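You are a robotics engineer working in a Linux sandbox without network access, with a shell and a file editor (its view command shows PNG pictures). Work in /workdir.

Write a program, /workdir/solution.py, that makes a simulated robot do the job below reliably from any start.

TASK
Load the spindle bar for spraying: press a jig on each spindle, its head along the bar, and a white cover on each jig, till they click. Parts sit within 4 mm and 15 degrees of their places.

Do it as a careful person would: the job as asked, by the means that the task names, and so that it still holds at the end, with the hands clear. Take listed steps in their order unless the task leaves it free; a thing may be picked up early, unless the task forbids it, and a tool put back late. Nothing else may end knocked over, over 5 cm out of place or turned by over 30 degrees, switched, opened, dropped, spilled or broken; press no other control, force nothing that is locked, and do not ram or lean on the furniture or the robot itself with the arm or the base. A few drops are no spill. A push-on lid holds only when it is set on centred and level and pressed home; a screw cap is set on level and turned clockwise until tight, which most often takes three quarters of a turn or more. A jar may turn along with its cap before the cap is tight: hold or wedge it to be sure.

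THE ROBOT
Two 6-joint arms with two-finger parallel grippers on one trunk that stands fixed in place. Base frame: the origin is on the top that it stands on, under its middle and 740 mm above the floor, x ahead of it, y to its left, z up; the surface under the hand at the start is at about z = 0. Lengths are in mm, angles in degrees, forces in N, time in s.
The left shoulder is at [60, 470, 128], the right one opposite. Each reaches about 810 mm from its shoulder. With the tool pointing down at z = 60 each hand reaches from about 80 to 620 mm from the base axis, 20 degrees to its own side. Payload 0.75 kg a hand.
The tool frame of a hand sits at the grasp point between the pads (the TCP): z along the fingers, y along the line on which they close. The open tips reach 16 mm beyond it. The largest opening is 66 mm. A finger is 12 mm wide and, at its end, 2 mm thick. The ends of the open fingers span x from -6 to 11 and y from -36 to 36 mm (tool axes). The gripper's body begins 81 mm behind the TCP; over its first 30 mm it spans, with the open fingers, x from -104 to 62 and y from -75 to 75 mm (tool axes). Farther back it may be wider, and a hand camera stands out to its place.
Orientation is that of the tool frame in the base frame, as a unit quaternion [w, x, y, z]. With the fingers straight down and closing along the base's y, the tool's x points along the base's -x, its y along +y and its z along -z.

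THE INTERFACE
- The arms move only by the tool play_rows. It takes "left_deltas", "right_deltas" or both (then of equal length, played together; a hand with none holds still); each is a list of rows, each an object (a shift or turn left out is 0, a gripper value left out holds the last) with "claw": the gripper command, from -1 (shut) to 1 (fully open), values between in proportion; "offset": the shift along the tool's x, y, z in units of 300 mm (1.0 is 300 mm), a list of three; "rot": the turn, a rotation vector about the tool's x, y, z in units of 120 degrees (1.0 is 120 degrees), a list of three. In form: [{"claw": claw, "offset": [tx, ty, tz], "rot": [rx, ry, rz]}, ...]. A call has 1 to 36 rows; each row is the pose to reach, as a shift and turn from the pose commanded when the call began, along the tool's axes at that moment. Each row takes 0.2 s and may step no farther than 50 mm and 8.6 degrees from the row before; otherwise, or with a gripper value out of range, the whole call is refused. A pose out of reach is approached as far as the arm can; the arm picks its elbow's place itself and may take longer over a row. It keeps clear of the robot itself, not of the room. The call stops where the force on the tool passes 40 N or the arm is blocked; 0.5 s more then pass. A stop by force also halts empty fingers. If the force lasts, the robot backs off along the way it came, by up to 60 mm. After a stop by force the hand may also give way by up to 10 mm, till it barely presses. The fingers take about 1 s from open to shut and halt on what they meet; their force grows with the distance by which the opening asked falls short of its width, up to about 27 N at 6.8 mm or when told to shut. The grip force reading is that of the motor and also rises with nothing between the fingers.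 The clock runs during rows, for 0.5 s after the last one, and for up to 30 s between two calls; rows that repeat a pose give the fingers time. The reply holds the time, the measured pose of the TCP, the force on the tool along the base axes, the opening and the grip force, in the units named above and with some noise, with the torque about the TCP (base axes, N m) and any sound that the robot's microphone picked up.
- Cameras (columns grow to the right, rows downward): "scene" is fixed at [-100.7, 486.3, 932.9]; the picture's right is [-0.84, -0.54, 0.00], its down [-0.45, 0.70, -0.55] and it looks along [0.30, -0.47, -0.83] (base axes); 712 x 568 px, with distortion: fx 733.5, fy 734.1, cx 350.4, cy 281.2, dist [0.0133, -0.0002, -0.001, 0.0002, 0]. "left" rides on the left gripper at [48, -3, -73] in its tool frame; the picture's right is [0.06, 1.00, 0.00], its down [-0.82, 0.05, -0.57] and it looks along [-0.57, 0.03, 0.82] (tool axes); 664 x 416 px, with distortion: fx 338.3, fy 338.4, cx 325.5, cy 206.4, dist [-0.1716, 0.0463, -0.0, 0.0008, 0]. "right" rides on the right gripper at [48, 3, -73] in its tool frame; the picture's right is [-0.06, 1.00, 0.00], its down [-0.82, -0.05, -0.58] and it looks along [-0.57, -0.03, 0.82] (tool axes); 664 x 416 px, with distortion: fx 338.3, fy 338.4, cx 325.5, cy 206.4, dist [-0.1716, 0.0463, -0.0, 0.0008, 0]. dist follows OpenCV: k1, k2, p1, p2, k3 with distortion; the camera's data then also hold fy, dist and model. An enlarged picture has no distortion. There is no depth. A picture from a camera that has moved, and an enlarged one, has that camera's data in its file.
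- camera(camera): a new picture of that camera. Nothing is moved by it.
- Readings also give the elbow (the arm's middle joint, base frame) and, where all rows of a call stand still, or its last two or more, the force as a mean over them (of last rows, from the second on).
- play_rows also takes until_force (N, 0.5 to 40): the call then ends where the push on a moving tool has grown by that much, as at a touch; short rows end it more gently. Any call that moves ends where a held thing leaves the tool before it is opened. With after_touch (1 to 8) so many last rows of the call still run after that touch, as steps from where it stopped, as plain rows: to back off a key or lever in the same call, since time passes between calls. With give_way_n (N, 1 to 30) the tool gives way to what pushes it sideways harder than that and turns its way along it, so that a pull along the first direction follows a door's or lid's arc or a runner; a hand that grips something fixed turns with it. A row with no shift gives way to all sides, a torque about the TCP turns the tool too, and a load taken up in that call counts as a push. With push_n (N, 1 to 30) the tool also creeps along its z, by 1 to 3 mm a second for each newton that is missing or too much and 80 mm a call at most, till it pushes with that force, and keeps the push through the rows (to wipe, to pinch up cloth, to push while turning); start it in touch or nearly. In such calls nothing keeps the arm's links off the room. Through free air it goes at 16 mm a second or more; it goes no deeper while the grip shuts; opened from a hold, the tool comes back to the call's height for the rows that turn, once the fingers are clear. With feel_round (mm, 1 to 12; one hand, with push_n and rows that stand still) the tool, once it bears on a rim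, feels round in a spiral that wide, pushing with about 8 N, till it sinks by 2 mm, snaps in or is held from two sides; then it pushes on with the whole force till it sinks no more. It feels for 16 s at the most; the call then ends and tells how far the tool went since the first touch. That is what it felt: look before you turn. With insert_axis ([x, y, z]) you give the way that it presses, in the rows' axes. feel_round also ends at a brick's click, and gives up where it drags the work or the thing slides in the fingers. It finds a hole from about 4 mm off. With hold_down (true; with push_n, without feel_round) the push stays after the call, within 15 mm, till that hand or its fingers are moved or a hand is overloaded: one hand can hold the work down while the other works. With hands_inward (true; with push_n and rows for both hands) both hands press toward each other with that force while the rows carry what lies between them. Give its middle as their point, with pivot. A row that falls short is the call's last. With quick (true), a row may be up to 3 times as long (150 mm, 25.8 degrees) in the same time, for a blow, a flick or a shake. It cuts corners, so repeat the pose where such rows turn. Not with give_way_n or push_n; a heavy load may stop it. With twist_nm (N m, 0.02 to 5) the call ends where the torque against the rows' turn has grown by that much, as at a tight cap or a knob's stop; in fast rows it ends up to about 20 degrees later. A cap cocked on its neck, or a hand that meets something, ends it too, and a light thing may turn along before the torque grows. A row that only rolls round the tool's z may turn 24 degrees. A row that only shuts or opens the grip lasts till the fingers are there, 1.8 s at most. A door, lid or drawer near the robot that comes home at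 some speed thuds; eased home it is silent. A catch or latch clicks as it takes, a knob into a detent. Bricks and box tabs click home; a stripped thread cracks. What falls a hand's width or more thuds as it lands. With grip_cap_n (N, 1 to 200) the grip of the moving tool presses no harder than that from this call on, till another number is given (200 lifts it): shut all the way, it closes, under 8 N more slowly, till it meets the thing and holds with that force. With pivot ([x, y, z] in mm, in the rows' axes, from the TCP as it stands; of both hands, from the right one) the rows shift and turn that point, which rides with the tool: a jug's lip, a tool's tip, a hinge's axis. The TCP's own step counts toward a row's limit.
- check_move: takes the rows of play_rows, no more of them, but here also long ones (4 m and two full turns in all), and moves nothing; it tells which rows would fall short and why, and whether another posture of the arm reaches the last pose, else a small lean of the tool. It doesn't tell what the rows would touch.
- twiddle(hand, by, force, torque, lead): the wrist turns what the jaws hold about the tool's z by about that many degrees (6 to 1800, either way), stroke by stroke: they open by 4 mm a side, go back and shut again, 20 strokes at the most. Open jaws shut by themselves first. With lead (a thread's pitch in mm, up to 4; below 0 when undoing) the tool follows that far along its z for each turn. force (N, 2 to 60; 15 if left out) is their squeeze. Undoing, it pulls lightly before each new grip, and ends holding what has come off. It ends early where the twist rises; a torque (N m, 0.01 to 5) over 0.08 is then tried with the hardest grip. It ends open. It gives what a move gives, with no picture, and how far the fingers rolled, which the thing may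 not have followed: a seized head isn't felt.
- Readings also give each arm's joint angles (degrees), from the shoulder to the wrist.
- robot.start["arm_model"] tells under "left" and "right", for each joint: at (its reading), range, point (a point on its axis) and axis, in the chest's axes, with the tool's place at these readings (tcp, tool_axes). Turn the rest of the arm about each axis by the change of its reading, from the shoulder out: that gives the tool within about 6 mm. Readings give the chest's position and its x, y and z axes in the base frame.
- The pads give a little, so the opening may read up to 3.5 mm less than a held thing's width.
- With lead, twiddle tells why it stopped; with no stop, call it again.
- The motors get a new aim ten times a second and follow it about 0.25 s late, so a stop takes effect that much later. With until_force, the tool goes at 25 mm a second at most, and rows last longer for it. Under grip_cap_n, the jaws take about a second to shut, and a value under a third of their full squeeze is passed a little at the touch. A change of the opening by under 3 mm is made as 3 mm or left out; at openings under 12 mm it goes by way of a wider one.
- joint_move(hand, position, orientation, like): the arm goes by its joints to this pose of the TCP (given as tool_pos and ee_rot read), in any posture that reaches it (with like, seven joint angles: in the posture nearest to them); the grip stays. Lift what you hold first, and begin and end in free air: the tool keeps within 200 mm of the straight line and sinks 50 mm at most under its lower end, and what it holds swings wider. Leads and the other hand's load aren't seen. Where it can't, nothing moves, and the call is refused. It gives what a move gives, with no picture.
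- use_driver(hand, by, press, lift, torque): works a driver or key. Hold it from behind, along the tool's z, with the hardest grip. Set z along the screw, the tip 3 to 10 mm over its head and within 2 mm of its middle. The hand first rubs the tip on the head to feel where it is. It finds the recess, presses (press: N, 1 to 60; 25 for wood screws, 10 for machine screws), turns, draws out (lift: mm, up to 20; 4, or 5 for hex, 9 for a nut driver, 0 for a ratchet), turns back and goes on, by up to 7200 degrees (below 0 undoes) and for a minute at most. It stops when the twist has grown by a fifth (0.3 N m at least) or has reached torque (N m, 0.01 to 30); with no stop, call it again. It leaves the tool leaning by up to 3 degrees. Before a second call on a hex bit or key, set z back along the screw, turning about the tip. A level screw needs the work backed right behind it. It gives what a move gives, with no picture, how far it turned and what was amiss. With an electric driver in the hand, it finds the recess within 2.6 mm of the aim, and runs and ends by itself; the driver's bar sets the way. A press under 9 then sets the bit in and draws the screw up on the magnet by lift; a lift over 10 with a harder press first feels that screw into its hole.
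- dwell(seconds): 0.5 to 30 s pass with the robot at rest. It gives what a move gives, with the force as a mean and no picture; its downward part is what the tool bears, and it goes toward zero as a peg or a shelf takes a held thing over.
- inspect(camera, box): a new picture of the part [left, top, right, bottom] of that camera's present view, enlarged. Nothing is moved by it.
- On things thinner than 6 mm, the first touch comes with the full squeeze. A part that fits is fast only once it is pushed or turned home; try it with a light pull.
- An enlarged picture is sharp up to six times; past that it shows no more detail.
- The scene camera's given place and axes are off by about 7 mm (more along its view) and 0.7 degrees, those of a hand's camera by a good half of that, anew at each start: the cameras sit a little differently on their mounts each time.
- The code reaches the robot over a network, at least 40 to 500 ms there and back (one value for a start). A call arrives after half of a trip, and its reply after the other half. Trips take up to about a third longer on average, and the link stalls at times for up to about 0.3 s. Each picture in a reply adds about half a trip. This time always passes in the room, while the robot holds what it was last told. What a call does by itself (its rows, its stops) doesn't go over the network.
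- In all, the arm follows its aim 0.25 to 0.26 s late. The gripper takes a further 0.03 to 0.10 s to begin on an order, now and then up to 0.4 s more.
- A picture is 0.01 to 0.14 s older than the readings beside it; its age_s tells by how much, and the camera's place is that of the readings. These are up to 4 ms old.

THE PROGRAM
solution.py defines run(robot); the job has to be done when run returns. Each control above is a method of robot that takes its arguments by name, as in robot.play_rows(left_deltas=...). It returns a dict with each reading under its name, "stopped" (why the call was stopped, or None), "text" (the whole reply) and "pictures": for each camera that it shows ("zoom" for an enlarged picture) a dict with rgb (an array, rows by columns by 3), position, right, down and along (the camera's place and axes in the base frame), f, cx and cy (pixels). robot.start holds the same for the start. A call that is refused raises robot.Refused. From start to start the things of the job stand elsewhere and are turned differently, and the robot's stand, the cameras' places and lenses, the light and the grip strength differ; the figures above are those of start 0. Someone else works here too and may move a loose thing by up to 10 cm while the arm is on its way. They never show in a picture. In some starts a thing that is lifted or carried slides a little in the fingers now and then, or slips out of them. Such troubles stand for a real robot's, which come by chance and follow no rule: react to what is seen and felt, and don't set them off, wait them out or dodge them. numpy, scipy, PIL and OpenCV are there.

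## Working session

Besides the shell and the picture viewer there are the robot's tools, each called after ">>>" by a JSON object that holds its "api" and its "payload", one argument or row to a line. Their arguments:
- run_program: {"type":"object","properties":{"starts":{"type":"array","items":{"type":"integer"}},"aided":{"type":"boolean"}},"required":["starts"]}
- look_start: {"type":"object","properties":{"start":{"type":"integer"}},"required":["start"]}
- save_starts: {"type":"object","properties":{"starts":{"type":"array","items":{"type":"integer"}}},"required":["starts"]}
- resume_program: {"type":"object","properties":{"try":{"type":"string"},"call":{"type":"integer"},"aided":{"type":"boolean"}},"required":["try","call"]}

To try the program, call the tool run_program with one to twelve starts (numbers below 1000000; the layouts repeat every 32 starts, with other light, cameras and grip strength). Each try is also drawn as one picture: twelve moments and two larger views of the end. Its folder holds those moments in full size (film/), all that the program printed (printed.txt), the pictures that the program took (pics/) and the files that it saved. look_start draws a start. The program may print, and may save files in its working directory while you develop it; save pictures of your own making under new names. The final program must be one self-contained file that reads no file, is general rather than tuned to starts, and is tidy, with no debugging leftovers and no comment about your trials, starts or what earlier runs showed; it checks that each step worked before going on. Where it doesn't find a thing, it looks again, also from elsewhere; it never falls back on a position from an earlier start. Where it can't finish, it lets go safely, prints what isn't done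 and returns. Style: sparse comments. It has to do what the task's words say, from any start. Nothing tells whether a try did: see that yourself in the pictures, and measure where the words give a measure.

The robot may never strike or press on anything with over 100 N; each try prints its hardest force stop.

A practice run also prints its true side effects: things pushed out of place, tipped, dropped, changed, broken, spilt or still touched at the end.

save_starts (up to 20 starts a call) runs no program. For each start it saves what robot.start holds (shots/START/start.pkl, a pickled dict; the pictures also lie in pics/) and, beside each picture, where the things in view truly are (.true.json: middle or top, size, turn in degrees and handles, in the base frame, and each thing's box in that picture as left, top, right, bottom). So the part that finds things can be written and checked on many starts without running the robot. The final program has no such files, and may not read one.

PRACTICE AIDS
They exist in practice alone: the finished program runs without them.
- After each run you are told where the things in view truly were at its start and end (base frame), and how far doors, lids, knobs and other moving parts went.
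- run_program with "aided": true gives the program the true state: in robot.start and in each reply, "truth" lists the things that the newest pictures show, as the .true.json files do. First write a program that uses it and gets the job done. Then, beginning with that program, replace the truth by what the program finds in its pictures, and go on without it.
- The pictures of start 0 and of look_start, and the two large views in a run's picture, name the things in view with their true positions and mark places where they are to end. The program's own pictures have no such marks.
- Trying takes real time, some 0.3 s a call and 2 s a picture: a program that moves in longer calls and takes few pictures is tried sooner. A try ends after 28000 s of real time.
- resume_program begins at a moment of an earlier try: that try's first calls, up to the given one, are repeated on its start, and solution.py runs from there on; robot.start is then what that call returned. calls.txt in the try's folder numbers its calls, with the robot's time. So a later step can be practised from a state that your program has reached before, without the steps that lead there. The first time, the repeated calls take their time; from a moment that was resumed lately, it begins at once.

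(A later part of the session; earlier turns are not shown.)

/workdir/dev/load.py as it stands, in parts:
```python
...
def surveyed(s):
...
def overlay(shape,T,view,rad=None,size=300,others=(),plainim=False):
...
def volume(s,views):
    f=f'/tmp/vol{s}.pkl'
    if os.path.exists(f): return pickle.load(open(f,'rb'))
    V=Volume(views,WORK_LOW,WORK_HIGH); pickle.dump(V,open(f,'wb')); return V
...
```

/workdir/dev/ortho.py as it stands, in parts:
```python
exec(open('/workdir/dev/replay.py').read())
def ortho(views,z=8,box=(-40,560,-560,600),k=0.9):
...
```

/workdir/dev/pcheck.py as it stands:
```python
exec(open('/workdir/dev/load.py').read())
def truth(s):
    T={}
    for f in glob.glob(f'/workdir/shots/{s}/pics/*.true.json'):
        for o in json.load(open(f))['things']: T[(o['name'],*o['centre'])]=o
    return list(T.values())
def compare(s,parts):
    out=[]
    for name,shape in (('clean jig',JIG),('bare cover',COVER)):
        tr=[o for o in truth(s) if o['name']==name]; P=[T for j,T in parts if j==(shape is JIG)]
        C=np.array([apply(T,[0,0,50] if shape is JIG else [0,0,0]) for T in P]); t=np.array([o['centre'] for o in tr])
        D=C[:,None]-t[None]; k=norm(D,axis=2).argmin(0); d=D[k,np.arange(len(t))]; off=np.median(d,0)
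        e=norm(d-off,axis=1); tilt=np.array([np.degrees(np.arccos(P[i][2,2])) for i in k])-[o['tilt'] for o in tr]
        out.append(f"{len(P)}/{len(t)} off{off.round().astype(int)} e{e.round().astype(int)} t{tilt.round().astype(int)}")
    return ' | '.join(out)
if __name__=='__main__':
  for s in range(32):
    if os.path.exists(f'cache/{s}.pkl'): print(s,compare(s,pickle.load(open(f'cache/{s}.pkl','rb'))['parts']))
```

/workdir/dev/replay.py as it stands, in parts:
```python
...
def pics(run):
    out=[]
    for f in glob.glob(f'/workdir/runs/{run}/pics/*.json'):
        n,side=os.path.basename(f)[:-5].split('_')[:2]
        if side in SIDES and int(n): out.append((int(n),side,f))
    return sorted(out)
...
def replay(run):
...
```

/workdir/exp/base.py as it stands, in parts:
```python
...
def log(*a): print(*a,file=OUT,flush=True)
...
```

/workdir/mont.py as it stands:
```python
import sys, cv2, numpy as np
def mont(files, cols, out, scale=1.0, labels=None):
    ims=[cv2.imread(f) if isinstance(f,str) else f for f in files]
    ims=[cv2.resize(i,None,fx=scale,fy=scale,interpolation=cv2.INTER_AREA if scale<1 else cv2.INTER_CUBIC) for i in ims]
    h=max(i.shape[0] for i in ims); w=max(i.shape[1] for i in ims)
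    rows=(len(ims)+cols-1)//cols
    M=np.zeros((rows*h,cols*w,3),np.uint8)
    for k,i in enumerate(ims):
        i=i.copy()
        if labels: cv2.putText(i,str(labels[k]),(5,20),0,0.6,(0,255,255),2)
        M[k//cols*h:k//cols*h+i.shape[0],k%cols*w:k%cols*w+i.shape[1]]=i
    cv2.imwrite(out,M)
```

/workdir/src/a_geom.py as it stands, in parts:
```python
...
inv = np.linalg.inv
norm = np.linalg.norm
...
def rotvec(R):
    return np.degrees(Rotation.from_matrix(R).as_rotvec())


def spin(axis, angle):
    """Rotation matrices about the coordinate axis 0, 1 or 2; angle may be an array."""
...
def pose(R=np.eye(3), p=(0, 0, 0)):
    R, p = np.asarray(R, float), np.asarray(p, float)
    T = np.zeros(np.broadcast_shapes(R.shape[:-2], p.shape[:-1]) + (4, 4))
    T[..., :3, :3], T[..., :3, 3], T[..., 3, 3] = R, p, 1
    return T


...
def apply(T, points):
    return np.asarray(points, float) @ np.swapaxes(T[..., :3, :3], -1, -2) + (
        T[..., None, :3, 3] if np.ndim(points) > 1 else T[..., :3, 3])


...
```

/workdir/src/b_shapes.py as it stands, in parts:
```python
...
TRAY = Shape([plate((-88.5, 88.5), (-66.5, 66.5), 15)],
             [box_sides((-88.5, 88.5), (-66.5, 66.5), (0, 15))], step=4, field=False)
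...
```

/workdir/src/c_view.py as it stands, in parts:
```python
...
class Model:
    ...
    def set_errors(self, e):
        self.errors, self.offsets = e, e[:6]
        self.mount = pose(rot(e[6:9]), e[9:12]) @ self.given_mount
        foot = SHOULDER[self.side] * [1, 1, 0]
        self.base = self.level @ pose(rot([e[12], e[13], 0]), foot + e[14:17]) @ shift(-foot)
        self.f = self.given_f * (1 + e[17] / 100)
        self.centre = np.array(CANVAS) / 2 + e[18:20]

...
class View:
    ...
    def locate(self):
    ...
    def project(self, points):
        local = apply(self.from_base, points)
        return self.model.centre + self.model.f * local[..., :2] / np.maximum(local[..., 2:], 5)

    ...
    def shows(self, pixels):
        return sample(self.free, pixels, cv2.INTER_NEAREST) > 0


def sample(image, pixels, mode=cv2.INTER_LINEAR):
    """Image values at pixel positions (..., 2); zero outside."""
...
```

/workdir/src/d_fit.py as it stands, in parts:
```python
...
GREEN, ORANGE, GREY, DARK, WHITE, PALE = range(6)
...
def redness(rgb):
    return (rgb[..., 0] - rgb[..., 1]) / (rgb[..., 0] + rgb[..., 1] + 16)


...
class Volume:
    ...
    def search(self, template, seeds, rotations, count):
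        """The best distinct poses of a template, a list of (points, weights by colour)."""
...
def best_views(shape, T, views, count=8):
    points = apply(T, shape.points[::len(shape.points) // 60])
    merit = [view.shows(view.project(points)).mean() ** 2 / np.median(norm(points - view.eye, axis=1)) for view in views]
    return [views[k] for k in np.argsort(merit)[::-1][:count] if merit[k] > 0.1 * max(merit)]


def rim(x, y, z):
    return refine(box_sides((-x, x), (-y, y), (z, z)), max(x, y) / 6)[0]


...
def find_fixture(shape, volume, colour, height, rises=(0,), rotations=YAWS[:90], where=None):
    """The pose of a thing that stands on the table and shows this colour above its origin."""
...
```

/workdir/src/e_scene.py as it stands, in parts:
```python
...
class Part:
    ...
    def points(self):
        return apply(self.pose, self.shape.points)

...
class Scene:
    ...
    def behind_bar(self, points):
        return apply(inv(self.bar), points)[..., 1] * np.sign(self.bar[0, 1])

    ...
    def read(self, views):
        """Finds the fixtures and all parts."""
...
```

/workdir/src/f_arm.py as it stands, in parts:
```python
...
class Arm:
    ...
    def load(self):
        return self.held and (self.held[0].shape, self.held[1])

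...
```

```bash
cd /workdir && cat dev/load.py dev/recache.py dev/topview.py dev/replay.py; ls runs/025_start20/pics | head -70 | tr '\n' ' '
```

```text
import pickle,time,sys,glob,json,os
for _f in sorted(glob.glob('/workdir/src/[a-y]_*.py')): exec(compile(open(_f).read(),_f,'exec'))
np.set_printoptions(precision=2,suppress=True,linewidth=200)
sys.path.insert(0,'/workdir')
from mont import mont
def startof(s): return pickle.load(open(f'/workdir/shots/{s}/start.pkl','rb'))
def survey(path):
    start,log=pickle.load(open(path+'/log.pkl','rb'))
    models={s:Model(s,start) for s in SIDES}
    views=[View(p,models[s],o) for s,p,o,t in log]
    return start,log,models,views
def bgr(a): return np.ascontiguousarray(a[...,::-1])
def surveyed(s):
    path=sorted(glob.glob(f'/workdir/runs/00[89]_start{s}')+glob.glob(f'/workdir/runs/01[67]_start{s}'))[-1]
    start,log,models,views=survey(path)
    if os.path.exists(path+'/cal.pkl'):
        for m,e in zip(models.values(),pickle.load(open(path+'/cal.pkl','rb'))): m.set_errors(e)
        for v in views: v.locate()
    else:
        n=calibrate(list(models.values()),views); print(s,'calibrated',n)
        pickle.dump([m.errors for m in models.values()],open(path+'/cal.pkl','wb'))
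    truth={}
    for *_,t in log:
        for o in t or []: truth[(o['name'],*np.round(o['centre']))]=o
    return models,views,list(truth.values())
STARTS=[0,1,2,5,7,8,13,14,20,25,27]
def overlay(shape,T,view,rad=None,size=300,others=(),plainim=False):
    c=view.project(apply(T,shape.centre)); d=norm(view.eye-apply(T,shape.centre)); r=(rad or shape.radius*1.1)*view.model.f/d; k=size/(2*r)
    M=np.array([[k,0,size/2-k*c[0]],[0,k,size/2-k*c[1]]])
    im=cv2.warpAffine(bgr(view.rgb),M,(size,size),flags=cv2.INTER_CUBIC)
    if plainim: return im
    for sh,TT in [(shape,T),*others]:
        at,n,al,outer=outline(sh,TT,view,600)
        for p,o in zip(view.project(at)@M[:,:2].T+M[:,2],outer): cv2.circle(im,(int(p[0]*16),int(p[1]*16)),10,(0,255,255) if o else (255,255,0),-1,cv2.LINE_AA,4)
    return im
def volume(s,views):
    f=f'/tmp/vol{s}.pkl'
    if os.path.exists(f): return pickle.load(open(f,'rb'))
    V=Volume(views,WORK_LOW,WORK_HIGH); pickle.dump(V,open(f,'wb')); return V
import types
def zoomviews(path='/workdir/runs/006_start2',s=2):
    models,_,truth=surveyed(s); out={}
    L=[e for e in pickle.load(open(path+'/log.pkl','rb')) if e[0]=='pic']
    for k,e in enumerate(L):
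        if e[2] is None: 
            base=View(e[3],models[e[1]],66.); continue
        p=e[3]; v=View.__new__(View); v.rgb=p['rgb']
        v.pose=base.pose@inv(camera_pose(L[k-1][3]))@camera_pose(p); v.eye=v.pose[:3,3]; v.from_base=inv(v.pose)
        v.model=types.SimpleNamespace(f=p['f']*base.model.f/base.model.given_f,centre=np.array([p['cx'],p['cy']]))
        yy,xx=np.mgrid[:v.rgb.shape[0],:v.rgb.shape[1]]
        P=apply(v.pose,np.c_[(np.c_[xx.ravel(),yy.ravel()]-v.model.centre)/v.model.f*100,np.full(xx.size,100)])
        v.free=base.shows(base.project(P)).reshape(xx.shape).astype(np.uint8); out[k]=v
    return out
log=lambda *a:None
diff=lambda A,B:np.r_[(inv(A)@B)[:3,3],rotvec((inv(A)@B)[:3,:3])]
exec(open('/workdir/dev/pcheck.py').read().split("if __name__")[0])
for s in map(int,sys.argv[1:]):
    models,views,_=surveyed(s); V=volume(s,views); sc=Scene(); t=time.time(); sc.find_fixtures(V,views); sc.find_loose_parts(V,views); level=sc.level()
    parts=[(p.shape is JIG,p.pose) for p in sc.parts]
    print(s,compare(s,parts),' '.join(f'{p.score:.2f}'[2:] for p in sc.parts),round(time.time()-t),flush=True)
    pickle.dump(dict(key=startof(s)['left_tool_pos'],fix=(sc.bar,sc.rack,sc.tray,sc.leaflet),parts=parts,scores=[p.score for p in sc.parts],level=level,errors={k:m.errors for k,m in models.items()}),open(f'cache/{s}.pkl','wb'))
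def topview(scene,extra=(),k=1.3,box=(-20,620,-460,520)):
    x0,x1,y0,y1=box; im=np.full((int((x1-x0)*k),int((y1-y0)*k),3),60,np.uint8)
    def dots(P,c):
        for p in P[np.argsort(P[:,2])]:
            u,v=int((y1-p[1])*k),int((x1-p[0])*k)
            cv2.circle(im,(u,v),max(1,int(k)),tuple(int(a*min(1,.5+p[2]/80)) for a in c),-1)
    dots(apply(scene.bar,BAR.points),(200,160,160)); dots(apply(scene.rack,RACK.points),(255,255,255)); dots(apply(scene.tray,TRAY.points),(200,255,200))
    L=apply(scene.leaflet,LEAFLET.points); dots(L[L[:,2]<30],(255,255,255)); dots(STAND,(120,120,120))
    for p in scene.parts: dots(p.points,(0,140,255) if p.shape is JIG else (255,255,255))
    for P in extra: dots(P,(255,0,255))
    return im
exec(open('/workdir/dev/load.py').read())
from PIL import Image
def pics(run):
    out=[]
    for f in glob.glob(f'/workdir/runs/{run}/pics/*.json'):
        n,side=os.path.basename(f)[:-5].split('_')[:2]
        if side in SIDES and int(n): out.append((int(n),side,f))
    return sorted(out)
def loadpic(f):
    p=json.load(open(f)); p['rgb']=np.array(Image.open(f[:-5]+'.png').convert('RGB')); return p
def groups(run):
    P=pics(run); G=[[P[0]]]
    for a,b in zip(P,P[1:]):
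        if b[0]-a[0]<=3 or (b[0]-a[0]<=5 and len(G[-1])>8): G[-1].append(b)
        else: G.append([b])
    return [g for g in G if len(g)>15]
def surveys(run):
    P=pics(run); out=[]; k=1
    while k<len(P):
        if P[k][1]=='right' and P[k-1][1]=='left' and k>=11 and all(p[1]=='left' for p in P[k-11:k]) and all(p[1]=='right' for p in P[k:k+11]) and P[k+10][0]-P[k-11][0]<75:
            out.append([p for p in P[max(0,k-13):k] if p[1]=='left']+[p for p in P[k:k+13] if p[1]=='right']); k+=12
        k+=1
    return out
def replay(run):
    s=int(run.split('start')[1]); start=startof(s) if os.path.exists(f'/workdir/shots/{s}') else None
    if start is None:
        start=dict(startof(s%32)); start['pictures']={x:loadpic(f'/workdir/runs/{run}/pics/000_{x}.json') for x in SIDES}
    models={x:Model(x,start) for x in SIDES}; S=surveys(run)
    mk=lambda L:[View(loadpic(f),models[x],66.) for n,x,f in L]
    f=f'/tmp/rep_{run}.pkl'; sc=Scene()
    if not os.path.exists(f):
        v0=mk(S[0]); calibrate(list(models.values()),v0); sc.read(v0); level=sc.level()
        pickle.dump((level,[m.errors for m in models.values()],(sc.bar,sc.rack,sc.tray,sc.leaflet)),open(f,'wb'))
    level,errors,(sc.bar,sc.rack,sc.tray,sc.leaflet)=pickle.load(open(f,'rb')); sc.parts=[]
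    for m,e in zip(models.values(),errors): m.level=level; m.set_errors(e)
    return sc,S,mk
log=lambda *a:None
diff=lambda A,B:np.r_[(inv(A)@B)[:3,3],rotvec((inv(A)@B)[:3,:3])]
000_left.json 000_left.png 000_right.json 000_right.png 000_scene.json 000_scene.png 009_left.json 009_left.png 011_left.json 011_left.png 014_left.json 014_left.png 016_left.json 016_left.png 020_left.json 020_left.png 022_left.json 022_left.png 027_left.json 027_left.png 029_left.json 029_left.png 033_left.json 033_left.png 035_left.json 035_left.png 038_left.json 038_left.png 040_left.json 040_left.png 044_left.json 044_left.png 047_right.json 047_right.png 049_right.json 049_right.png 052_right.json 052_right.png 054_right.json 054_right.png 058_right.json 058_right.png 060_right.json 060_right.png 065_right.json 065_right.png 067_right.json 067_right.png 071_right.json 071_right.png 074_right.json 074_right.png 076_right.json 076_right.png 079_right.json 079_right.png 083_right.json 083_right.png 088_right.json 088_right.png 091_right.json 091_right.png 1002_right.json 1002_right.png 1004_right.json 1004_right.png 1017_right.json 1017_right.png 1019_right.json 1019_right.png 
```

```bash
cd /workdir && cat > /tmp/t1.py <<'E'
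exec(open('/workdir/dev/replay.py').read())
sc,S,mk=replay('025_start20')
print(sc.tray[:3,3],rotvec(sc.tray[:3,:3]))
views=mk(S[0])
P=pics('025_start20')
import re
calls=[l.split() for l in open('runs/025_start20/calls.txt')]
t={int(c[0]):float(c[1]) for c in calls if c[0].isdigit()}
near=[p for p in P if p[1]=='right' and 290<t.get(p[0],0)<400 or (p[1]=='right' and 200<t.get(p[0],0)<290)]
print([(p[0],t.get(p[0])) for p in near])
vs=best_views(TRAY,sc.tray,views,6)+mk(near)[:6]
ims=[overlay(TRAY,sc.tray,v,size=480) for v in vs]
ims+=[ims[0]*0]*(-len(ims)%4)
cv2.imwrite('v/a.jpg',np.vstack([np.hstack(ims[k:k+4]) for k in range(0,len(ims),4)]))
E
OMP_NUM_THREADS=2 python /tmp/t1.py
```

```text
[ 288. -163.    0.] [ 0.  0. 90.]
[(104, 200.2), (108, 214.5), (110, 218.4), (128, 244.5), (198, 380.4), (200, 386.6)]
```

View /workdir/v/a.jpg

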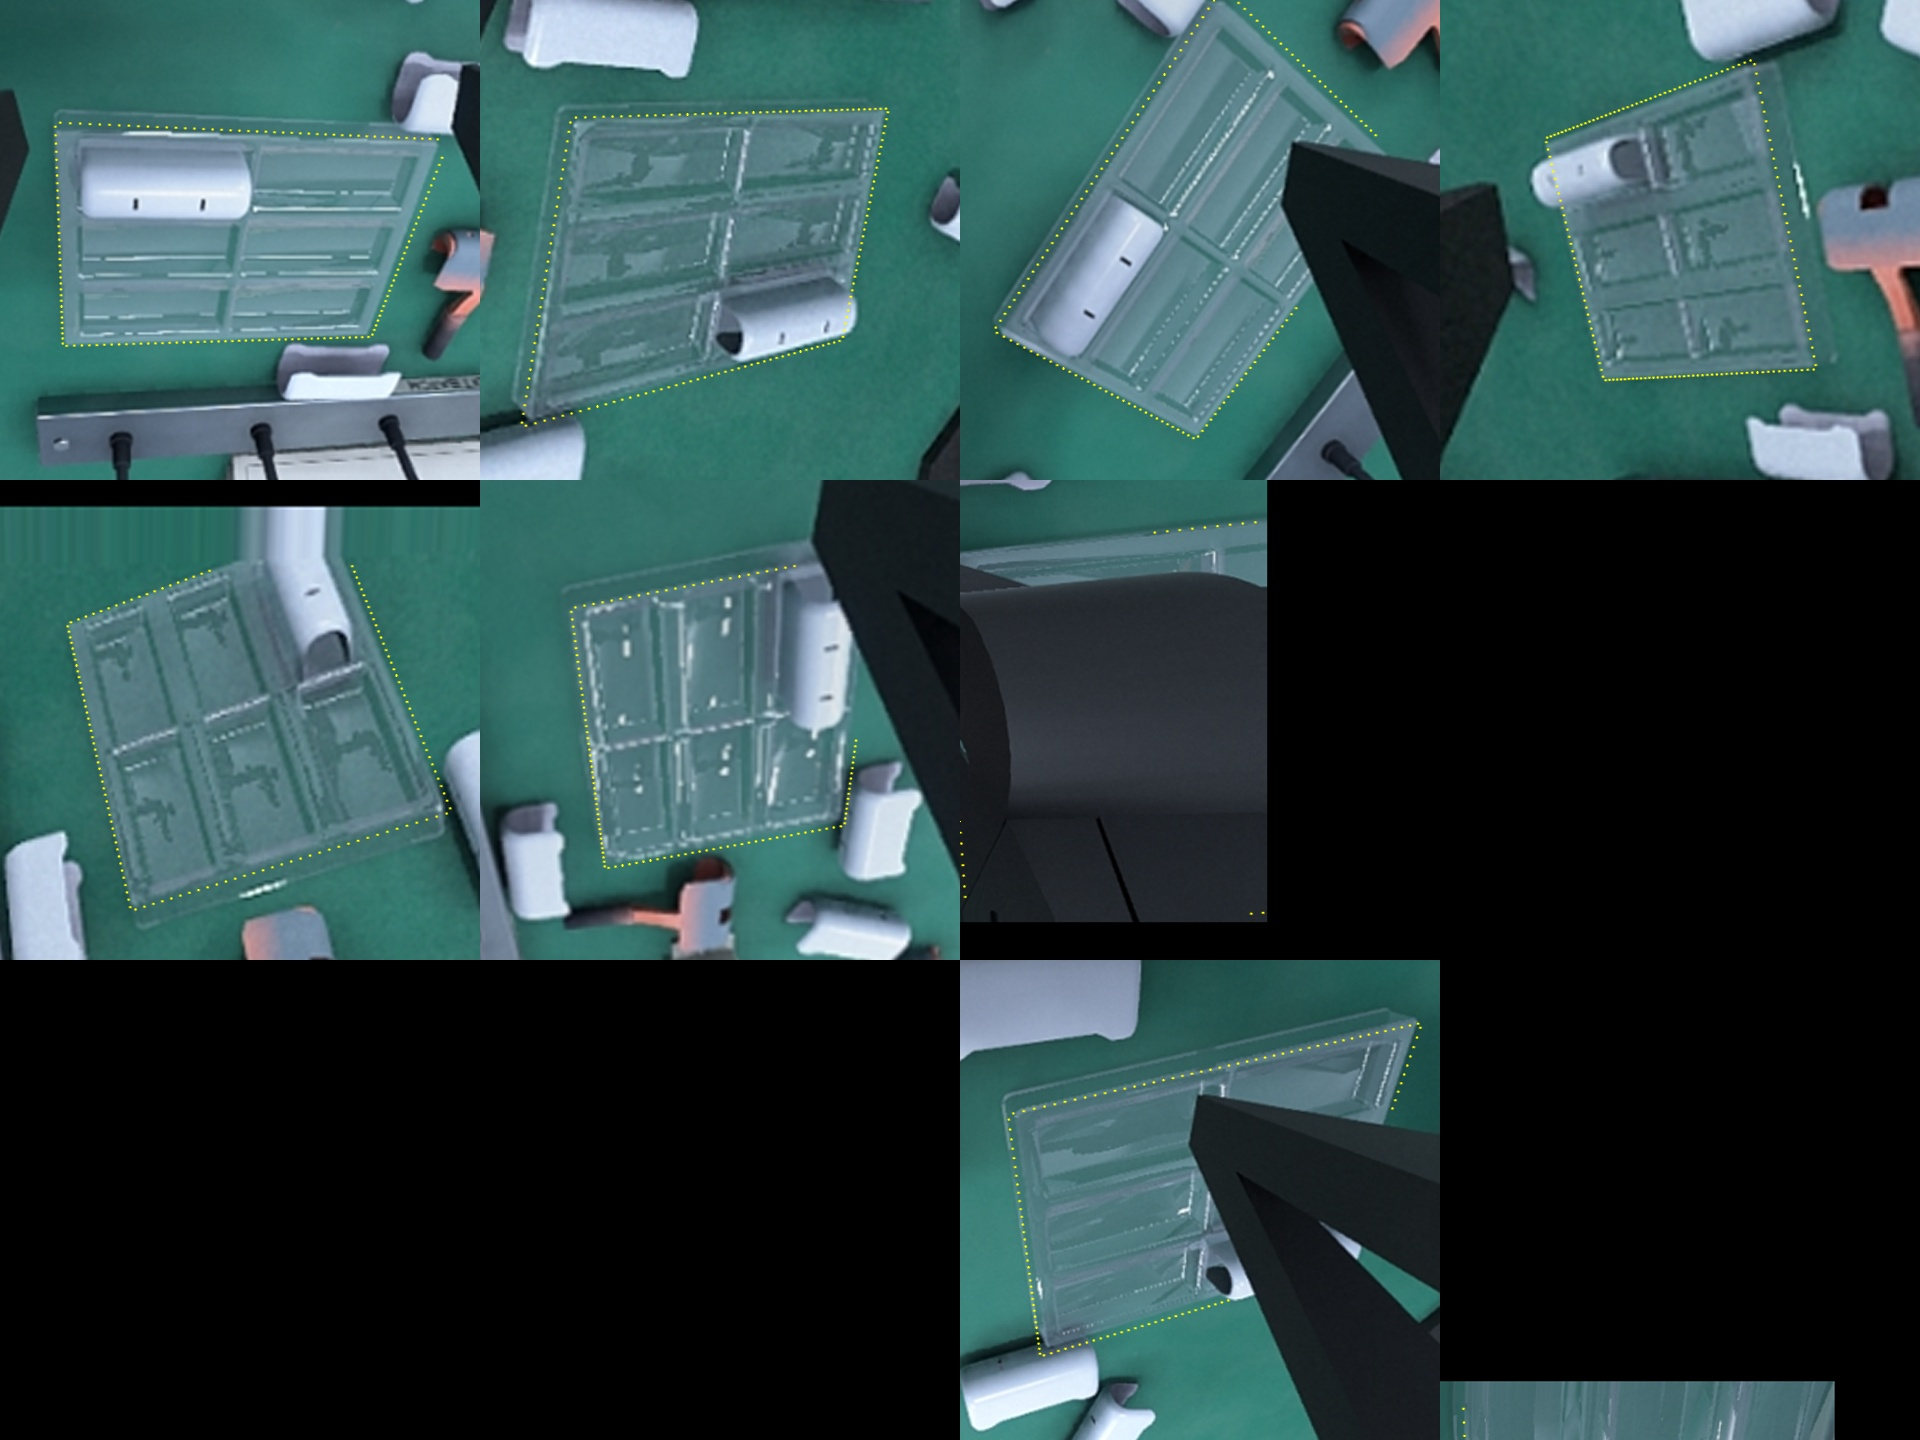

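```bash
cd /workdir && cat > /tmp/t2.py <<'E'
exec(open('/workdir/dev/load.py').read())
from scipy.optimize import minimize
def ring(p):
    x,y,yaw,z,a,b=p
    t=np.linspace(-.92,.92,40)
    P=np.vstack([np.c_[t*a,t*0+b],np.c_[t*a,t*0-b],np.c_[t*0+a,t*b],np.c_[t*0-a,t*b]])
    N=np.repeat([[0,1,0],[0,-1,0],[1,0,0],[-1,0,0]],40,0)
    T=pose(spin(2,yaw),(x,y,z))
    return apply(T,np.c_[P,np.zeros(160)]),N@T[:3,:3].T
for s in map(int,sys.argv[1:]):
    models,views,_=surveyed(s); c=pickle.load(open(f'cache/{s}.pkl','rb'))
    for m in models.values(): m.level=c['level']; m.set_errors(m.errors)
    for v in views: v.locate()
    T=c['fix'][2]; vs=best_views(TRAY,T,views,12)
    ims=[cv2.GaussianBlur(redness(v.rgb.astype(np.float32)),(0,0),.7) for v in vs]
    def score(p):
        P,N=ring(p); tot=0
        for v,im in zip(vs,ims):
            a,b=v.project(P-1.2*N),v.project(P+1.5*N)
            ok=v.shows(a)&v.shows(b); ib=sample(im,b); ia=sample(im,a)
            tot+=np.sum(np.clip(ia-ib,-.05,.05)*ok*(ia<-.1)*(ib<-.1))
        return -tot
    res=[]
    for z in (2,8,14,20,26):
        p0=np.array([T[0,3],T[1,3],rotvec(T[:3,:3])[2],z,88.5,66.5])
        r=minimize(score,p0,method='Nelder-Mead',options=dict(initial_simplex=np.vstack([p0,p0+np.diag([3,3,2,3,3,3])]),xatol=.1,fatol=.01)); res.append((r.fun,r.x))
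    res.sort(key=lambda r:r[0])
    print(s,T[:2,3],round(rotvec(T[:3,:3])[2]),[(round(-f,1),(x-[T[0,3],T[1,3],rotvec(T[:3,:3])[2],0,0,0]).round(1).tolist()) for f,x in res[:3]],flush=True)
E
OMP_NUM_THREADS=2 python /tmp/t2.py 20 0 1 2 5 7 8 13
```

```text
20 [ 288. -164.] 90 [(np.float64(73.7), [1.1, -0.7, -0.1, 14.1, 87.7, 65.9]), (np.float64(73.7), [1.0, -0.6, -0.1, 14.2, 87.7, 65.8]), (np.float64(54.5), [1.2, 4.6, 0.0, 14.4, 93.2, 65.7])]
0 [ 282. -119.] 90 [(np.float64(70.0), [1.5, -0.5, -0.0, 14.4, 88.0, 66.1]), (np.float64(69.8), [1.5, -0.6, -0.2, 14.3, 87.8, 66.0]), (np.float64(69.2), [2.0, -0.5, 0.0, 14.1, 87.9, 66.3])]
1 [ 279. -119.] 90 [(np.float64(72.8), [1.5, -2.5, -0.0, 13.9, 87.8, 65.9]), (np.float64(72.7), [2.0, -2.0, 0.1, 13.9, 88.1, 66.4]), (np.float64(72.0), [2.0, -2.2, 0.4, 14.2, 88.1, 66.8])]
2 [ 321. -152.] 94 [(np.float64(72.1), [2.9, -4.6, -0.9, 14.4, 87.9, 66.1]), (np.float64(71.8), [2.9, -4.7, -0.8, 14.1, 87.7, 66.0]), (np.float64(57.2), [2.2, -3.4, -1.0, 3.3, 91.6, 68.2])]
5 [ 231. -167.] 90 [(np.float64(75.3), [1.6, -2.9, 0.0, 13.9, 87.7, 65.4]), (np.float64(75.2), [1.4, -2.8, 0.1, 13.9, 87.6, 65.5]), (np.float64(75.2), [1.6, -2.9, 0.2, 13.9, 87.7, 65.2])]
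7 [ 285. -170.] 90 [(np.float64(77.6), [0.7, -0.0, -0.2, 14.1, 88.0, 66.6]), (np.float64(77.5), [0.7, 0.1, -0.2, 14.1, 88.2, 66.7]), (np.float64(77.3), [0.6, 0.1, -0.2, 13.9, 88.2, 66.7])]
8 [ 282. -122.] 90 [(np.float64(74.7), [3.0, 3.0, 0.1, 14.1, 88.1, 65.9]), (np.float64(74.4), [3.1, 2.8, -0.5, 14.0, 87.8, 66.0]), (np.float64(65.7), [3.3, 7.5, 0.1, 14.2, 92.6, 66.0])]
13 [ 300. -113.] 90 [(np.float64(77.0), [2.1, -2.8, 1.0, 13.9, 86.9, 65.3]), (np.float64(76.8), [1.9, -2.6, 0.8, 13.7, 86.7, 65.3]), (np.float64(63.7), [2.0, 1.6, 0.6, 12.5, 90.4, 65.6])]
```

```bash
cd /workdir && cat > /tmp/gs.py <<'E'
import re,glob,numpy as np,collections
np.set_printoptions(precision=1,suppress=True)
rows=[]
for f in sorted(glob.glob('runs/0[12][0-9]_start*/log.txt')):
    if int(f[5:8])<18: continue
    L=open(f).read().split('\n')
    for k,l in enumerate(L):
        m=re.search(r' grasp \[([^\]]*)\] \[([^\]]*)\] opening ([\d.]+) ([\d.]+) \[([^\]]*)\] \[([^\]]*)\]',l)
        if m:
            d,F,d2,F2=(np.array(m.group(i).split(),float) for i in (1,2,5,6))
            nxt=[x for x in L[k+1:k+4] if 'in hand' in x or 'TROUBLE' in x]
            rows.append((f[5:-8],d,F,float(m.group(3)),float(m.group(4)),d2,F2,nxt[0][:70] if nxt else ''))
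print(len(rows))
print('force pct',np.percentile([np.linalg.norm(r[2]) for r in rows],[50,80,90,95,98]),'fz',np.percentile([r[2][2] for r in rows],[50,80,90,95,98]))
print('miss pct',np.percentile([np.linalg.norm(r[1][:3]) for r in rows],[50,80,90,95,98]))
for r in rows:
    if np.linalg.norm(r[2])>11 or np.linalg.norm(r[1][:3])>2.6 or not -2.5<r[3]-r[4]<1.5: print(r[0],r[1][:3],r[2],r[3],r[4],r[6],r[7])
c=collections.defaultdict(list)
for r in rows: c[r[4]].append(r[3])
for w in sorted(c): print(w,len(c[w]),np.percentile(c[w],[0,10,50,90,100]))
E
python /tmp/gs.py
```

```text
576
force pct [ 3.4  5.7  7.3  8.8 11.4] fz [0.9 2.  2.4 2.7 4. ]
miss pct [0.8 1.  1.5 2.  3.1]
018_start0 [-0.7  0.2 -0.9] [-0.3  1.  -3.2] 28.2 32.5 [0.3 2.4 0.1]  in hand [-2.2  3.8  0.3 25.3  1.  -0.5] 0.5 0.65 28.2
018_start2 [ 1.9  0.1 -2.4] [-0.7 -0.2  1.8] 10.6 12.0 [-0.9 -4.4  2.5]  in hand [ 0.8 -2.3  0.9  0.7  0.2 -0.9] 0.82 0.82 10.6
018_start2 [ 0.1  0.6 -0.1] [ 0.6 10.7 -0.6] 0.3 32.5 [0.5 6.3 0.3] TROUBLE Lost the fingers didn't close on a cover
018_start2 [-0.1  0.5  0.2] [ 1.3 -3.4  0.5] 0.0 32.5 [-0.4 -2.2  2.1] TROUBLE Lost the fingers didn't close on a cover
018_start3 [0.5 0.2 0.5] [ 1.   2.5 -0.8] 7.4 28.5 [-3.5  8.  17. ] TROUBLE Lost the fingers didn't close on a cover
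019_start1 [-1.5  1.1 -2.5] [-6.  12.6 18.1] 23.7 24.2 [-3.   6.9 10.1]  in hand [ 0.4 -1.1  0.4  1.8  0.3 -0.8] 0.69 0.69 23.7
019_start14 [2.7 0.5 0.4] [ 3.  -1.5 -2.5] 23.6 24.2 [ 2.7 -0.7 -0.4]  in hand [-0.1 -0.2 -0.8  0.2  0.7 -0. ] 0.86 0.86 23.6
019_start5 [-0.2  0.2 -0. ] [ 2.3 11.1 -1. ] 10.6 12.0 [ 1.6  1.3 -0.1]  in hand [-0.2  2.2  1.8  1.8 -0.5  0.1] 0.75 0.75 10.6
020_start33 [-0.2 -1.  -0.3] [ 4.3 -6.4 -1.5] 0.4 28.5 [ 0.1 -1.5  0.1] TROUBLE Lost the fingers didn't close on a cover
020_start33 [-0.1 -0.8 -0.1] [ 1.  11.  -1.2] 23.8 24.2 [0.5 1.4 0. ]  in hand [ 0.9  1.1  0.6  1.5  0.8 -0.2] 0.72 0.72 23.8
020_start33 [ 0.  -0.2  0.9] [-0.1 -0.7  1.9] 0.4 28.5 [-0.7  1.2  1.3] TROUBLE Lost the fingers didn't close on a cover
020_start33 [-0.1 -0.4 -0.3] [ 0.5 -0.7  1.3] 0.4 28.5 [-0.2 -0.5  1.7] TROUBLE Lost the fingers didn't close on a cover
020_start33 [-0.7 -0.  -0. ] [-1.3  0.2  1.4] 30.0 28.5 [-0.9  0.5  3.2]  in hand [ 0.5  0.2  0.7 -0.   0.  -1.9] 0.77 0.77 30.0
020_start33 [-0.2  0.4 -0.8] [ 1.1 -1.  -3.7] 0.4 31.1 [ 0.2  0.3 -0.1] TROUBLE Lost the fingers didn't close on a cover
020_start37 [-0.4  0.4 -0.1] [0.7 0.1 1.5] 9.6 31.1 [ 3.4 -2.1 15.3] TROUBLE Lost the fingers didn't close on a cover
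020_start37 [-0.9  0.3  0.3] [-0.6 -2.8  1. ] 0.6 28.5 [-1.7 -1.   1.6] TROUBLE Lost the fingers didn't close on a cover
020_start37 [0.2 0.5 0.1] [ 0.6 -0.2  1.4] 29.1 31.6 [-0.5 -0.1  3. ]  in hand [-1.   0.9 -0.8  0.1  1.8 -1.4] 0.86 0.86 29.1
020_start37 [-0.4  1.  -1. ] [-0.1 -0.8 -4. ] 28.2 32.5 [-1.  -2.4  0.4]  in hand [-3.3  0.6 -2.8 -2.4  0.9  3.3] 0.68 0.68 28.2
020_start37 [ 0.8 -2.4 -1.4] [-0.2 -1.5  9.5] 33.6 32.5 [-1.2  1.4 13. ]  in hand [ -1.    5.8  -5.5  -6.6  -6.1 -25.7] 0.37 0.6 23.7
020_start37 [ 0.3 -0.3 -1.9] [-10.   -1.3  24.8] 23.7 24.2 [-3.8 -0.1 12.7]  in hand [ 1.5 -0.5 -1.5 -1.   1.4  0.4] 0.74 0.74 23.7
020_start37 [-0.4 -0.1 -0.6] [  0.3 -12.7  -2.4] 23.7 24.2 [  0.  -12.2   0.7]  in hand [ 1.3  0.1 -1.8  1.3  2.5 -2.5] 0.75 0.75 23.7
020_start37 [-0.5 -0.3  0.2] [ 1.  -0.3  2.2] 0.0 28.5 [ 0.7 -0.9  1.7] TROUBLE Lost the fingers didn't close on a cover
020_start47 [ 2.1  1.2 -2. ] [ 0.8  0.5 -2.9] 10.4 12.0 [1.8 2.  1. ]  in hand [ 2.3  0.7 -0.   1.5 -1.3 -0.2] 0.74 0.74 10.4
020_start47 [-0.9 -0.8 -0.1] [ 3.8 -4.  -1.2] 0.4 28.5 [ 1.9 -1.9 -0.2] TROUBLE Lost the fingers didn't close on a cover
020_start47 [-1.   0.1 -0.5] [-2.2  3.6  0.2] 0.4 32.5 [-1.   2.5  1.1] TROUBLE Lost the fingers didn't close on a cover
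020_start47 [-0.9 -1.1 -0.9] [0.2 0.3 1.7] 28.6 32.5 [ 0.3 -1.4  1.5]  in hand [ 0.7 -1.5  0.6  1.9 -0.6  5.4] 0.67 0.67 28.6
020_start47 [ 0.4 -0.4  0.7] [ 2.4 -4.8 -1.4] 0.4 28.5 [ 2.8 -5.3 -1.6] TROUBLE Lost the fingers didn't close on a cover
020_start47 [1.4 0.5 0.2] [ 2.7 -5.9 -2.9] 0.4 28.5 [ 1.7 -2.7 -1.6] TROUBLE Lost the fingers didn't close on a cover
020_start47 [ 1.3 -0.3  3.4] [-0.2 -1.7  1.5] 23.6 24.2 [0.8 1.2 3.7]  in hand [ 0.9 -0.1 -0.6 -0.1  0.2 -0.1] 0.7 0.7 23.6
020_start47 [ 0.8 -0.3  0.2] [ 2.8 -4.  -1.6] 0.4 28.5 [ 2.2 -1.8 -0.2] TROUBLE Lost the fingers didn't close on a cover
020_start52 [-0.1 -0.8  0.4] [ 2.4 11.4 -1.7] 10.7 12.0 [ 2.  10.9 -0.6]  in hand [-1.7  1.1 -0.3  1.2 -0.1  0.2] 0.81 0.81 10.7
020_start52 [0.3 0.2 0.3] [ 5.1  5.5 -0.8] 0.5 28.5 [2.5 2.3 2.7] TROUBLE Lost the fingers didn't close on a cover
020_start52 [0.4 0.  0.7] [ 3.6  4.4 -1.8] 0.5 31.1 [ 2.   3.2 -0.5] TROUBLE Lost the fingers didn't close on a cover
020_start52 [ 0.   0.2 -0.4] [ 0.4 -1.1  1.5] 0.5 28.5 [-0.5  1.   1.6] TROUBLE Lost the fingers didn't close on a cover
020_start52 [0.3 0.2 0.3] [ 1.3 -1.1  1.4] 0.5 28.5 [-1.3  1.7  1.2] TROUBLE Lost the fingers didn't close on a cover
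020_start54 [0.1 0.1 0.5] [ 0.  -0.7  0.5] 0.5 28.5 [0.9 1.1 5.5] TROUBLE Lost the fingers didn't close on a cover
020_start54 [-2.1 -1.5 -1.1] [ 0.4 -2.5 -2.3] 28.3 32.5 [ 0.4 -0.6  0.6]  in hand [-1.8  0.8  0.4 -3.   0.8  3.1] 0.71 0.71 28.2
020_start54 [ 0.1 -0.4  0.4] [-0.4  0.2  2.3] 27.5 32.5 [-0.2 -1.7  2.1]  in hand [ 2.  -0.4  0.7  1.  -0.1  2.4] 0.66 0.66 27.4
021_start15 [-2.2 -1.8  2.4] [ 4.6  4.5 -1.7] 28.7 29.0 [4.1 5.6 0.2]  in hand [-0.2 -0.5 -1.   0.2 -0.1  1.1] 0.87 0.87 28.7
021_start3 [-1.2 -0.4  0.6] [ 0.4 -0.9  1.7] 2.8 29.0 [-0.9  0.2  1.2] TROUBLE the fingers didn't close on a cover
021_start3 [ 0.1  0.  -0.5] [ 3.6  2.7 -3.3] 26.0 29.0 [ 2.9  3.7 -0.9]  in hand [ 1.3  0.8 -1.1 -3.7  1.4 -1.6] 0.82 0.82 26.0
022_start47 [-3.2 -5.6 -2.4] [-3.6 -9.1  6. ] 23.6 29.0 [-2.7 -3.5  4.9]  in hand [-4.  -0.6 -0.9  6.5  2.9 20.1] 0.4 0.54 23.6
024_start1 [ 1.8 -0.3 -2.7] [-0.3 -0.4 -2.7] 29.9 29.0 [5.5 7.2 0.3]  in hand [-1.6  0.1  0.6 -0.4 -0.3 -0.1] 0.87 0.87 29.9
024_start1 [-1.  -0.5 -1.1] [  2.9 -10.9  -0.4] 23.7 24.2 [ 4.3 -8.1 -0.4]  in hand [ 1.6 -0.  -0.6 -0.3 -0.9  0.3] 0.61 0.61 23.7
024_start20 [-0.1 -0.1 -1.4] [-5.1 -6.5 15.4] 28.4 31.6 [-0.7 -0.2  7.2]  in hand [-1.6  0.7 -1.2 -0.1  0.   0.2] 0.97 0.97 28.4
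024_start21 [-0.4  0.1  0.9] [-2.3  0.7  1.5] 10.5 52.0 [-1.   1.7  1.8]  in hand [ 2.2  1.4  0.9 -0.3 -2.3  0.2] 0.58 0.58 10.5
024_start21 [-0.5 -0.2 -0.8] [ 0.3 13.6  4.4] 29.4 28.8 [-0.4  8.3  2.3]  in hand [ 2.1  2.2  3.  -2.2 -0.  -0.2] 0.74 0.74 29.4
024_start22 [-2.5  0.6 -1.6] [ 0.7 -1.1 -3.3] 23.4 29.0 [ 2.6 -3.7 -1.5]  in hand [ 0.1 -1.3  0.1 -3.  -4.   2.5] 0.5 0.5 23.4
024_start22 [ 2.8 -0.2  0.2] [ 0.7 -0.4  0.7] 24.1 24.2 [0.5 1.1 3. ]  in hand [ 1.3 -0.2 -0.6 -2.  -4.2 -0.6] 0.68 0.68 24.1
024_start5 [ 0.1 -0.2  0.1] [ 3.6  3.2 -2.9] 28.3 31.400000000000002 [ 2.   4.1 -0.3]  in hand [ 1.8 -0.2 -2.1  0.3  0.7  0.9] 0.72 0.72 28.0
024_start5 [-3.3 -0.2 -7. ] [-12.6 -13.3  31.7] 30.0 29.0 [-12.1 -12.3  28.4] TROUBLE Trouble stopped in row 3 (right hand): the held thing left the
025_start20 [ 2.3  1.7 -3.5] [ 1.1 -1.4 27.2] 23.8 28.8 [-4.  -4.3 26.5]  in hand [-3.4  6.8 -4.5 -4.   0.2 -2.1] 0.68 0.68 23.8
025_start20 [ 7.7  0.6 -2. ] [-5.4 -8.3 26.5] 23.8 28.8 [-2.5  0.9 21.3]  in hand [ 0.4 -6.6 -0.3  4.1  0.9 64.1] 0.25 0.53 23.8
025_start20 [-0.8 -2.4  0.8] [6.2 5.4 0.2] 23.8 24.2 [7.3 4.8 0.4]  in hand [ 1.  -0.9 -2.2 -0.4  1.3  0.3] 0.77 0.77 23.8
025_start20 [-3.6 -0.3 -3.1] [ 2.8 -4.7 -2.5] 23.8 24.2 [ 3.9 -6.8  0.3]  in hand [-1.2 -0.2 -2.3  1.2 -1.7  1. ] 0.7 0.7 23.8
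025_start20 [16.3 10.  -7.4] [-8.8  0.  25.6] 25.9 24.2 [-10.2   1.6  29.8]  in hand [-1.2  3.5 -0.8 -0.4 -0.8 -3.9] 0.6 0.6 16.6
025_start20 [-2.1 -1.  -2.4] [ 0.4 -0.5 -1.6] 23.8 24.2 [ 6.6 -5.9  0.6]  in hand [-1.   0.   1.2 -1.2  0.5  0.2] 0.76 0.76 23.8
025_start21 [ 0.5  2.8 -2.9] [ 0.6  1.7 -3. ] 29.2 28.8 [ 3.4  9.8 -0.9]  in hand [-0.8 -0.9 -3.3 -2.4  0.4 -1. ] 0.83 0.83 29.2
025_start23 [-0.6  0.9 -0.1] [ 5.8 10.  -2.3] 10.8 12.0 [1.6 3.6 0.7]  in hand [-0.9 -0.2 -1.9 -2.1 -0.1 -0.1] 0.76 0.76 10.6
10.5 16 [ 9.9  9.9 10.1 10.4 10.4]
12.0 164 [10.4 10.4 10.6 10.8 11.3]
20.0 6 [18.7 18.7 18.7 18.8 18.9]
24.2 200 [23.2 23.4 23.6 23.8 25.9]
28.5 16 [ 0.   0.4  0.5 18.6 30. ]
28.8 38 [23.8 27.7 28.1 28.8 29.4]
29.0 28 [ 2.8 25.3 28.9 29.7 30.2]
31.1 3 [0.4 0.4 0.5 7.8 9.6]
31.400000000000002 2 [28.3 28.5 29.2 29.9 30.1]
31.6 2 [28.4 28.5 28.8 29.  29.1]
32.5 91 [ 0.  31.2 33.4 33.6 33.9]
33.2 5 [33.4 33.4 33.5 33.6 33.6]
35.1 4 [33.1 33.2 33.5 33.7 33.8]
52.0 1 [10.5 10.5 10.5 10.5 10.5]
```

```bash
cd /workdir && cat > /tmp/t3.py <<'E'
exec(open('/workdir/dev/load.py').read())
truth={20:(289.1,-164.7,90),0:(283.5,-119.5,90),1:(280.5,-121.5,90),2:(323.9,-156.6,93.1),5:(232.6,-169.9,90),7:(285.7,-170,90),8:(285,-119,90),13:(302.1,-115.8,91)}
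variants={'old':TRAY.template,
 'a':[(rim(85,63,14),{PALE:1}),(rim(92,70,14),{PALE:-1})],
 'b':[(rim(85,63,13),{PALE:1}),(rim(91,69,13),{PALE:-1}),(rim(80,58,7),{PALE:.5}),(rim(97,75,7),{PALE:-.5})],
 'c':[(rim(86,64,7),{PALE:1}),(rim(91,69,7),{PALE:-1}),(rim(80,58,7),{PALE:.5}),(rim(97,75,7),{PALE:-.5})]}
for s,t in truth.items():
    models,views,_=surveyed(s); c=pickle.load(open(f'cache/{s}.pkl','rb')); V=volume(s,views); sc=Scene(); sc.bar=inv(c['level'])@c['fix'][0]
    out=[]
    for k,tm in variants.items():
        TRAY.template=tm
        T=find_fixture(TRAY,V,PALE,7,(-1,0,1) if k!='old' else (0,),where=lambda points:(sc.behind_bar(points)<-60)&(np.abs(points[:,1])<400))
        T=c['level']@T
        out.append(f"{k} {T[0,3]-t[0]:.1f} {T[1,3]-t[1]:.1f} z{T[2,3]:.1f} {rotvec(T[:3,:3])[2]-t[2]:.0f}")
    print(s,' | '.join(out),flush=True)
E
OMP_NUM_THREADS=2 python /tmp/t3.py
```

```text
20 old -1.1 0.7 z-0.4 -0 | a -1.1 0.7 z-0.4 -0 | b -1.1 0.7 z2.6 -0 | c 1.9 0.7 z2.7 2
0 old -1.5 0.5 z0.3 -0 | a -1.5 0.5 z0.3 -0 | b -1.5 0.5 z3.3 -0 | c -1.5 3.5 z-2.7 2
1 old -1.5 2.5 z0.1 -0 | a -1.5 -0.5 z0.1 -0 | b -1.5 -0.5 z3.1 -0 | c -1.5 5.5 z3.1 -2
2 old -2.9 4.6 z-0.9 1 | a 0.1 13.6 z-1.0 -1 | b -2.9 4.6 z-3.9 1 | c -2.9 4.6 z-3.9 1
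5 old -1.6 2.9 z-3.5 -0 | a 1.4 -3.1 z-0.6 -0 | b -1.6 -0.1 z-0.5 2 | c -1.6 -0.1 z-6.5 2
7 old -0.7 -0.0 z-1.9 -0 | a -0.7 0.0 z1.1 -0 | b 2.3 0.0 z1.1 2 | c -0.7 -0.0 z-4.9 2
8 old -3.0 -3.0 z1.5 -0 | a 0.0 -3.0 z-1.4 -0 | b -0.0 -3.0 z1.6 -0 | c 0.0 3.0 z-1.4 2
13 old -2.1 2.8 z-3.4 -1 | a 0.9 -0.2 z-0.4 -1 | b 0.9 -0.2 z-0.4 -1 | c -2.1 -0.2 z-6.4 1
```

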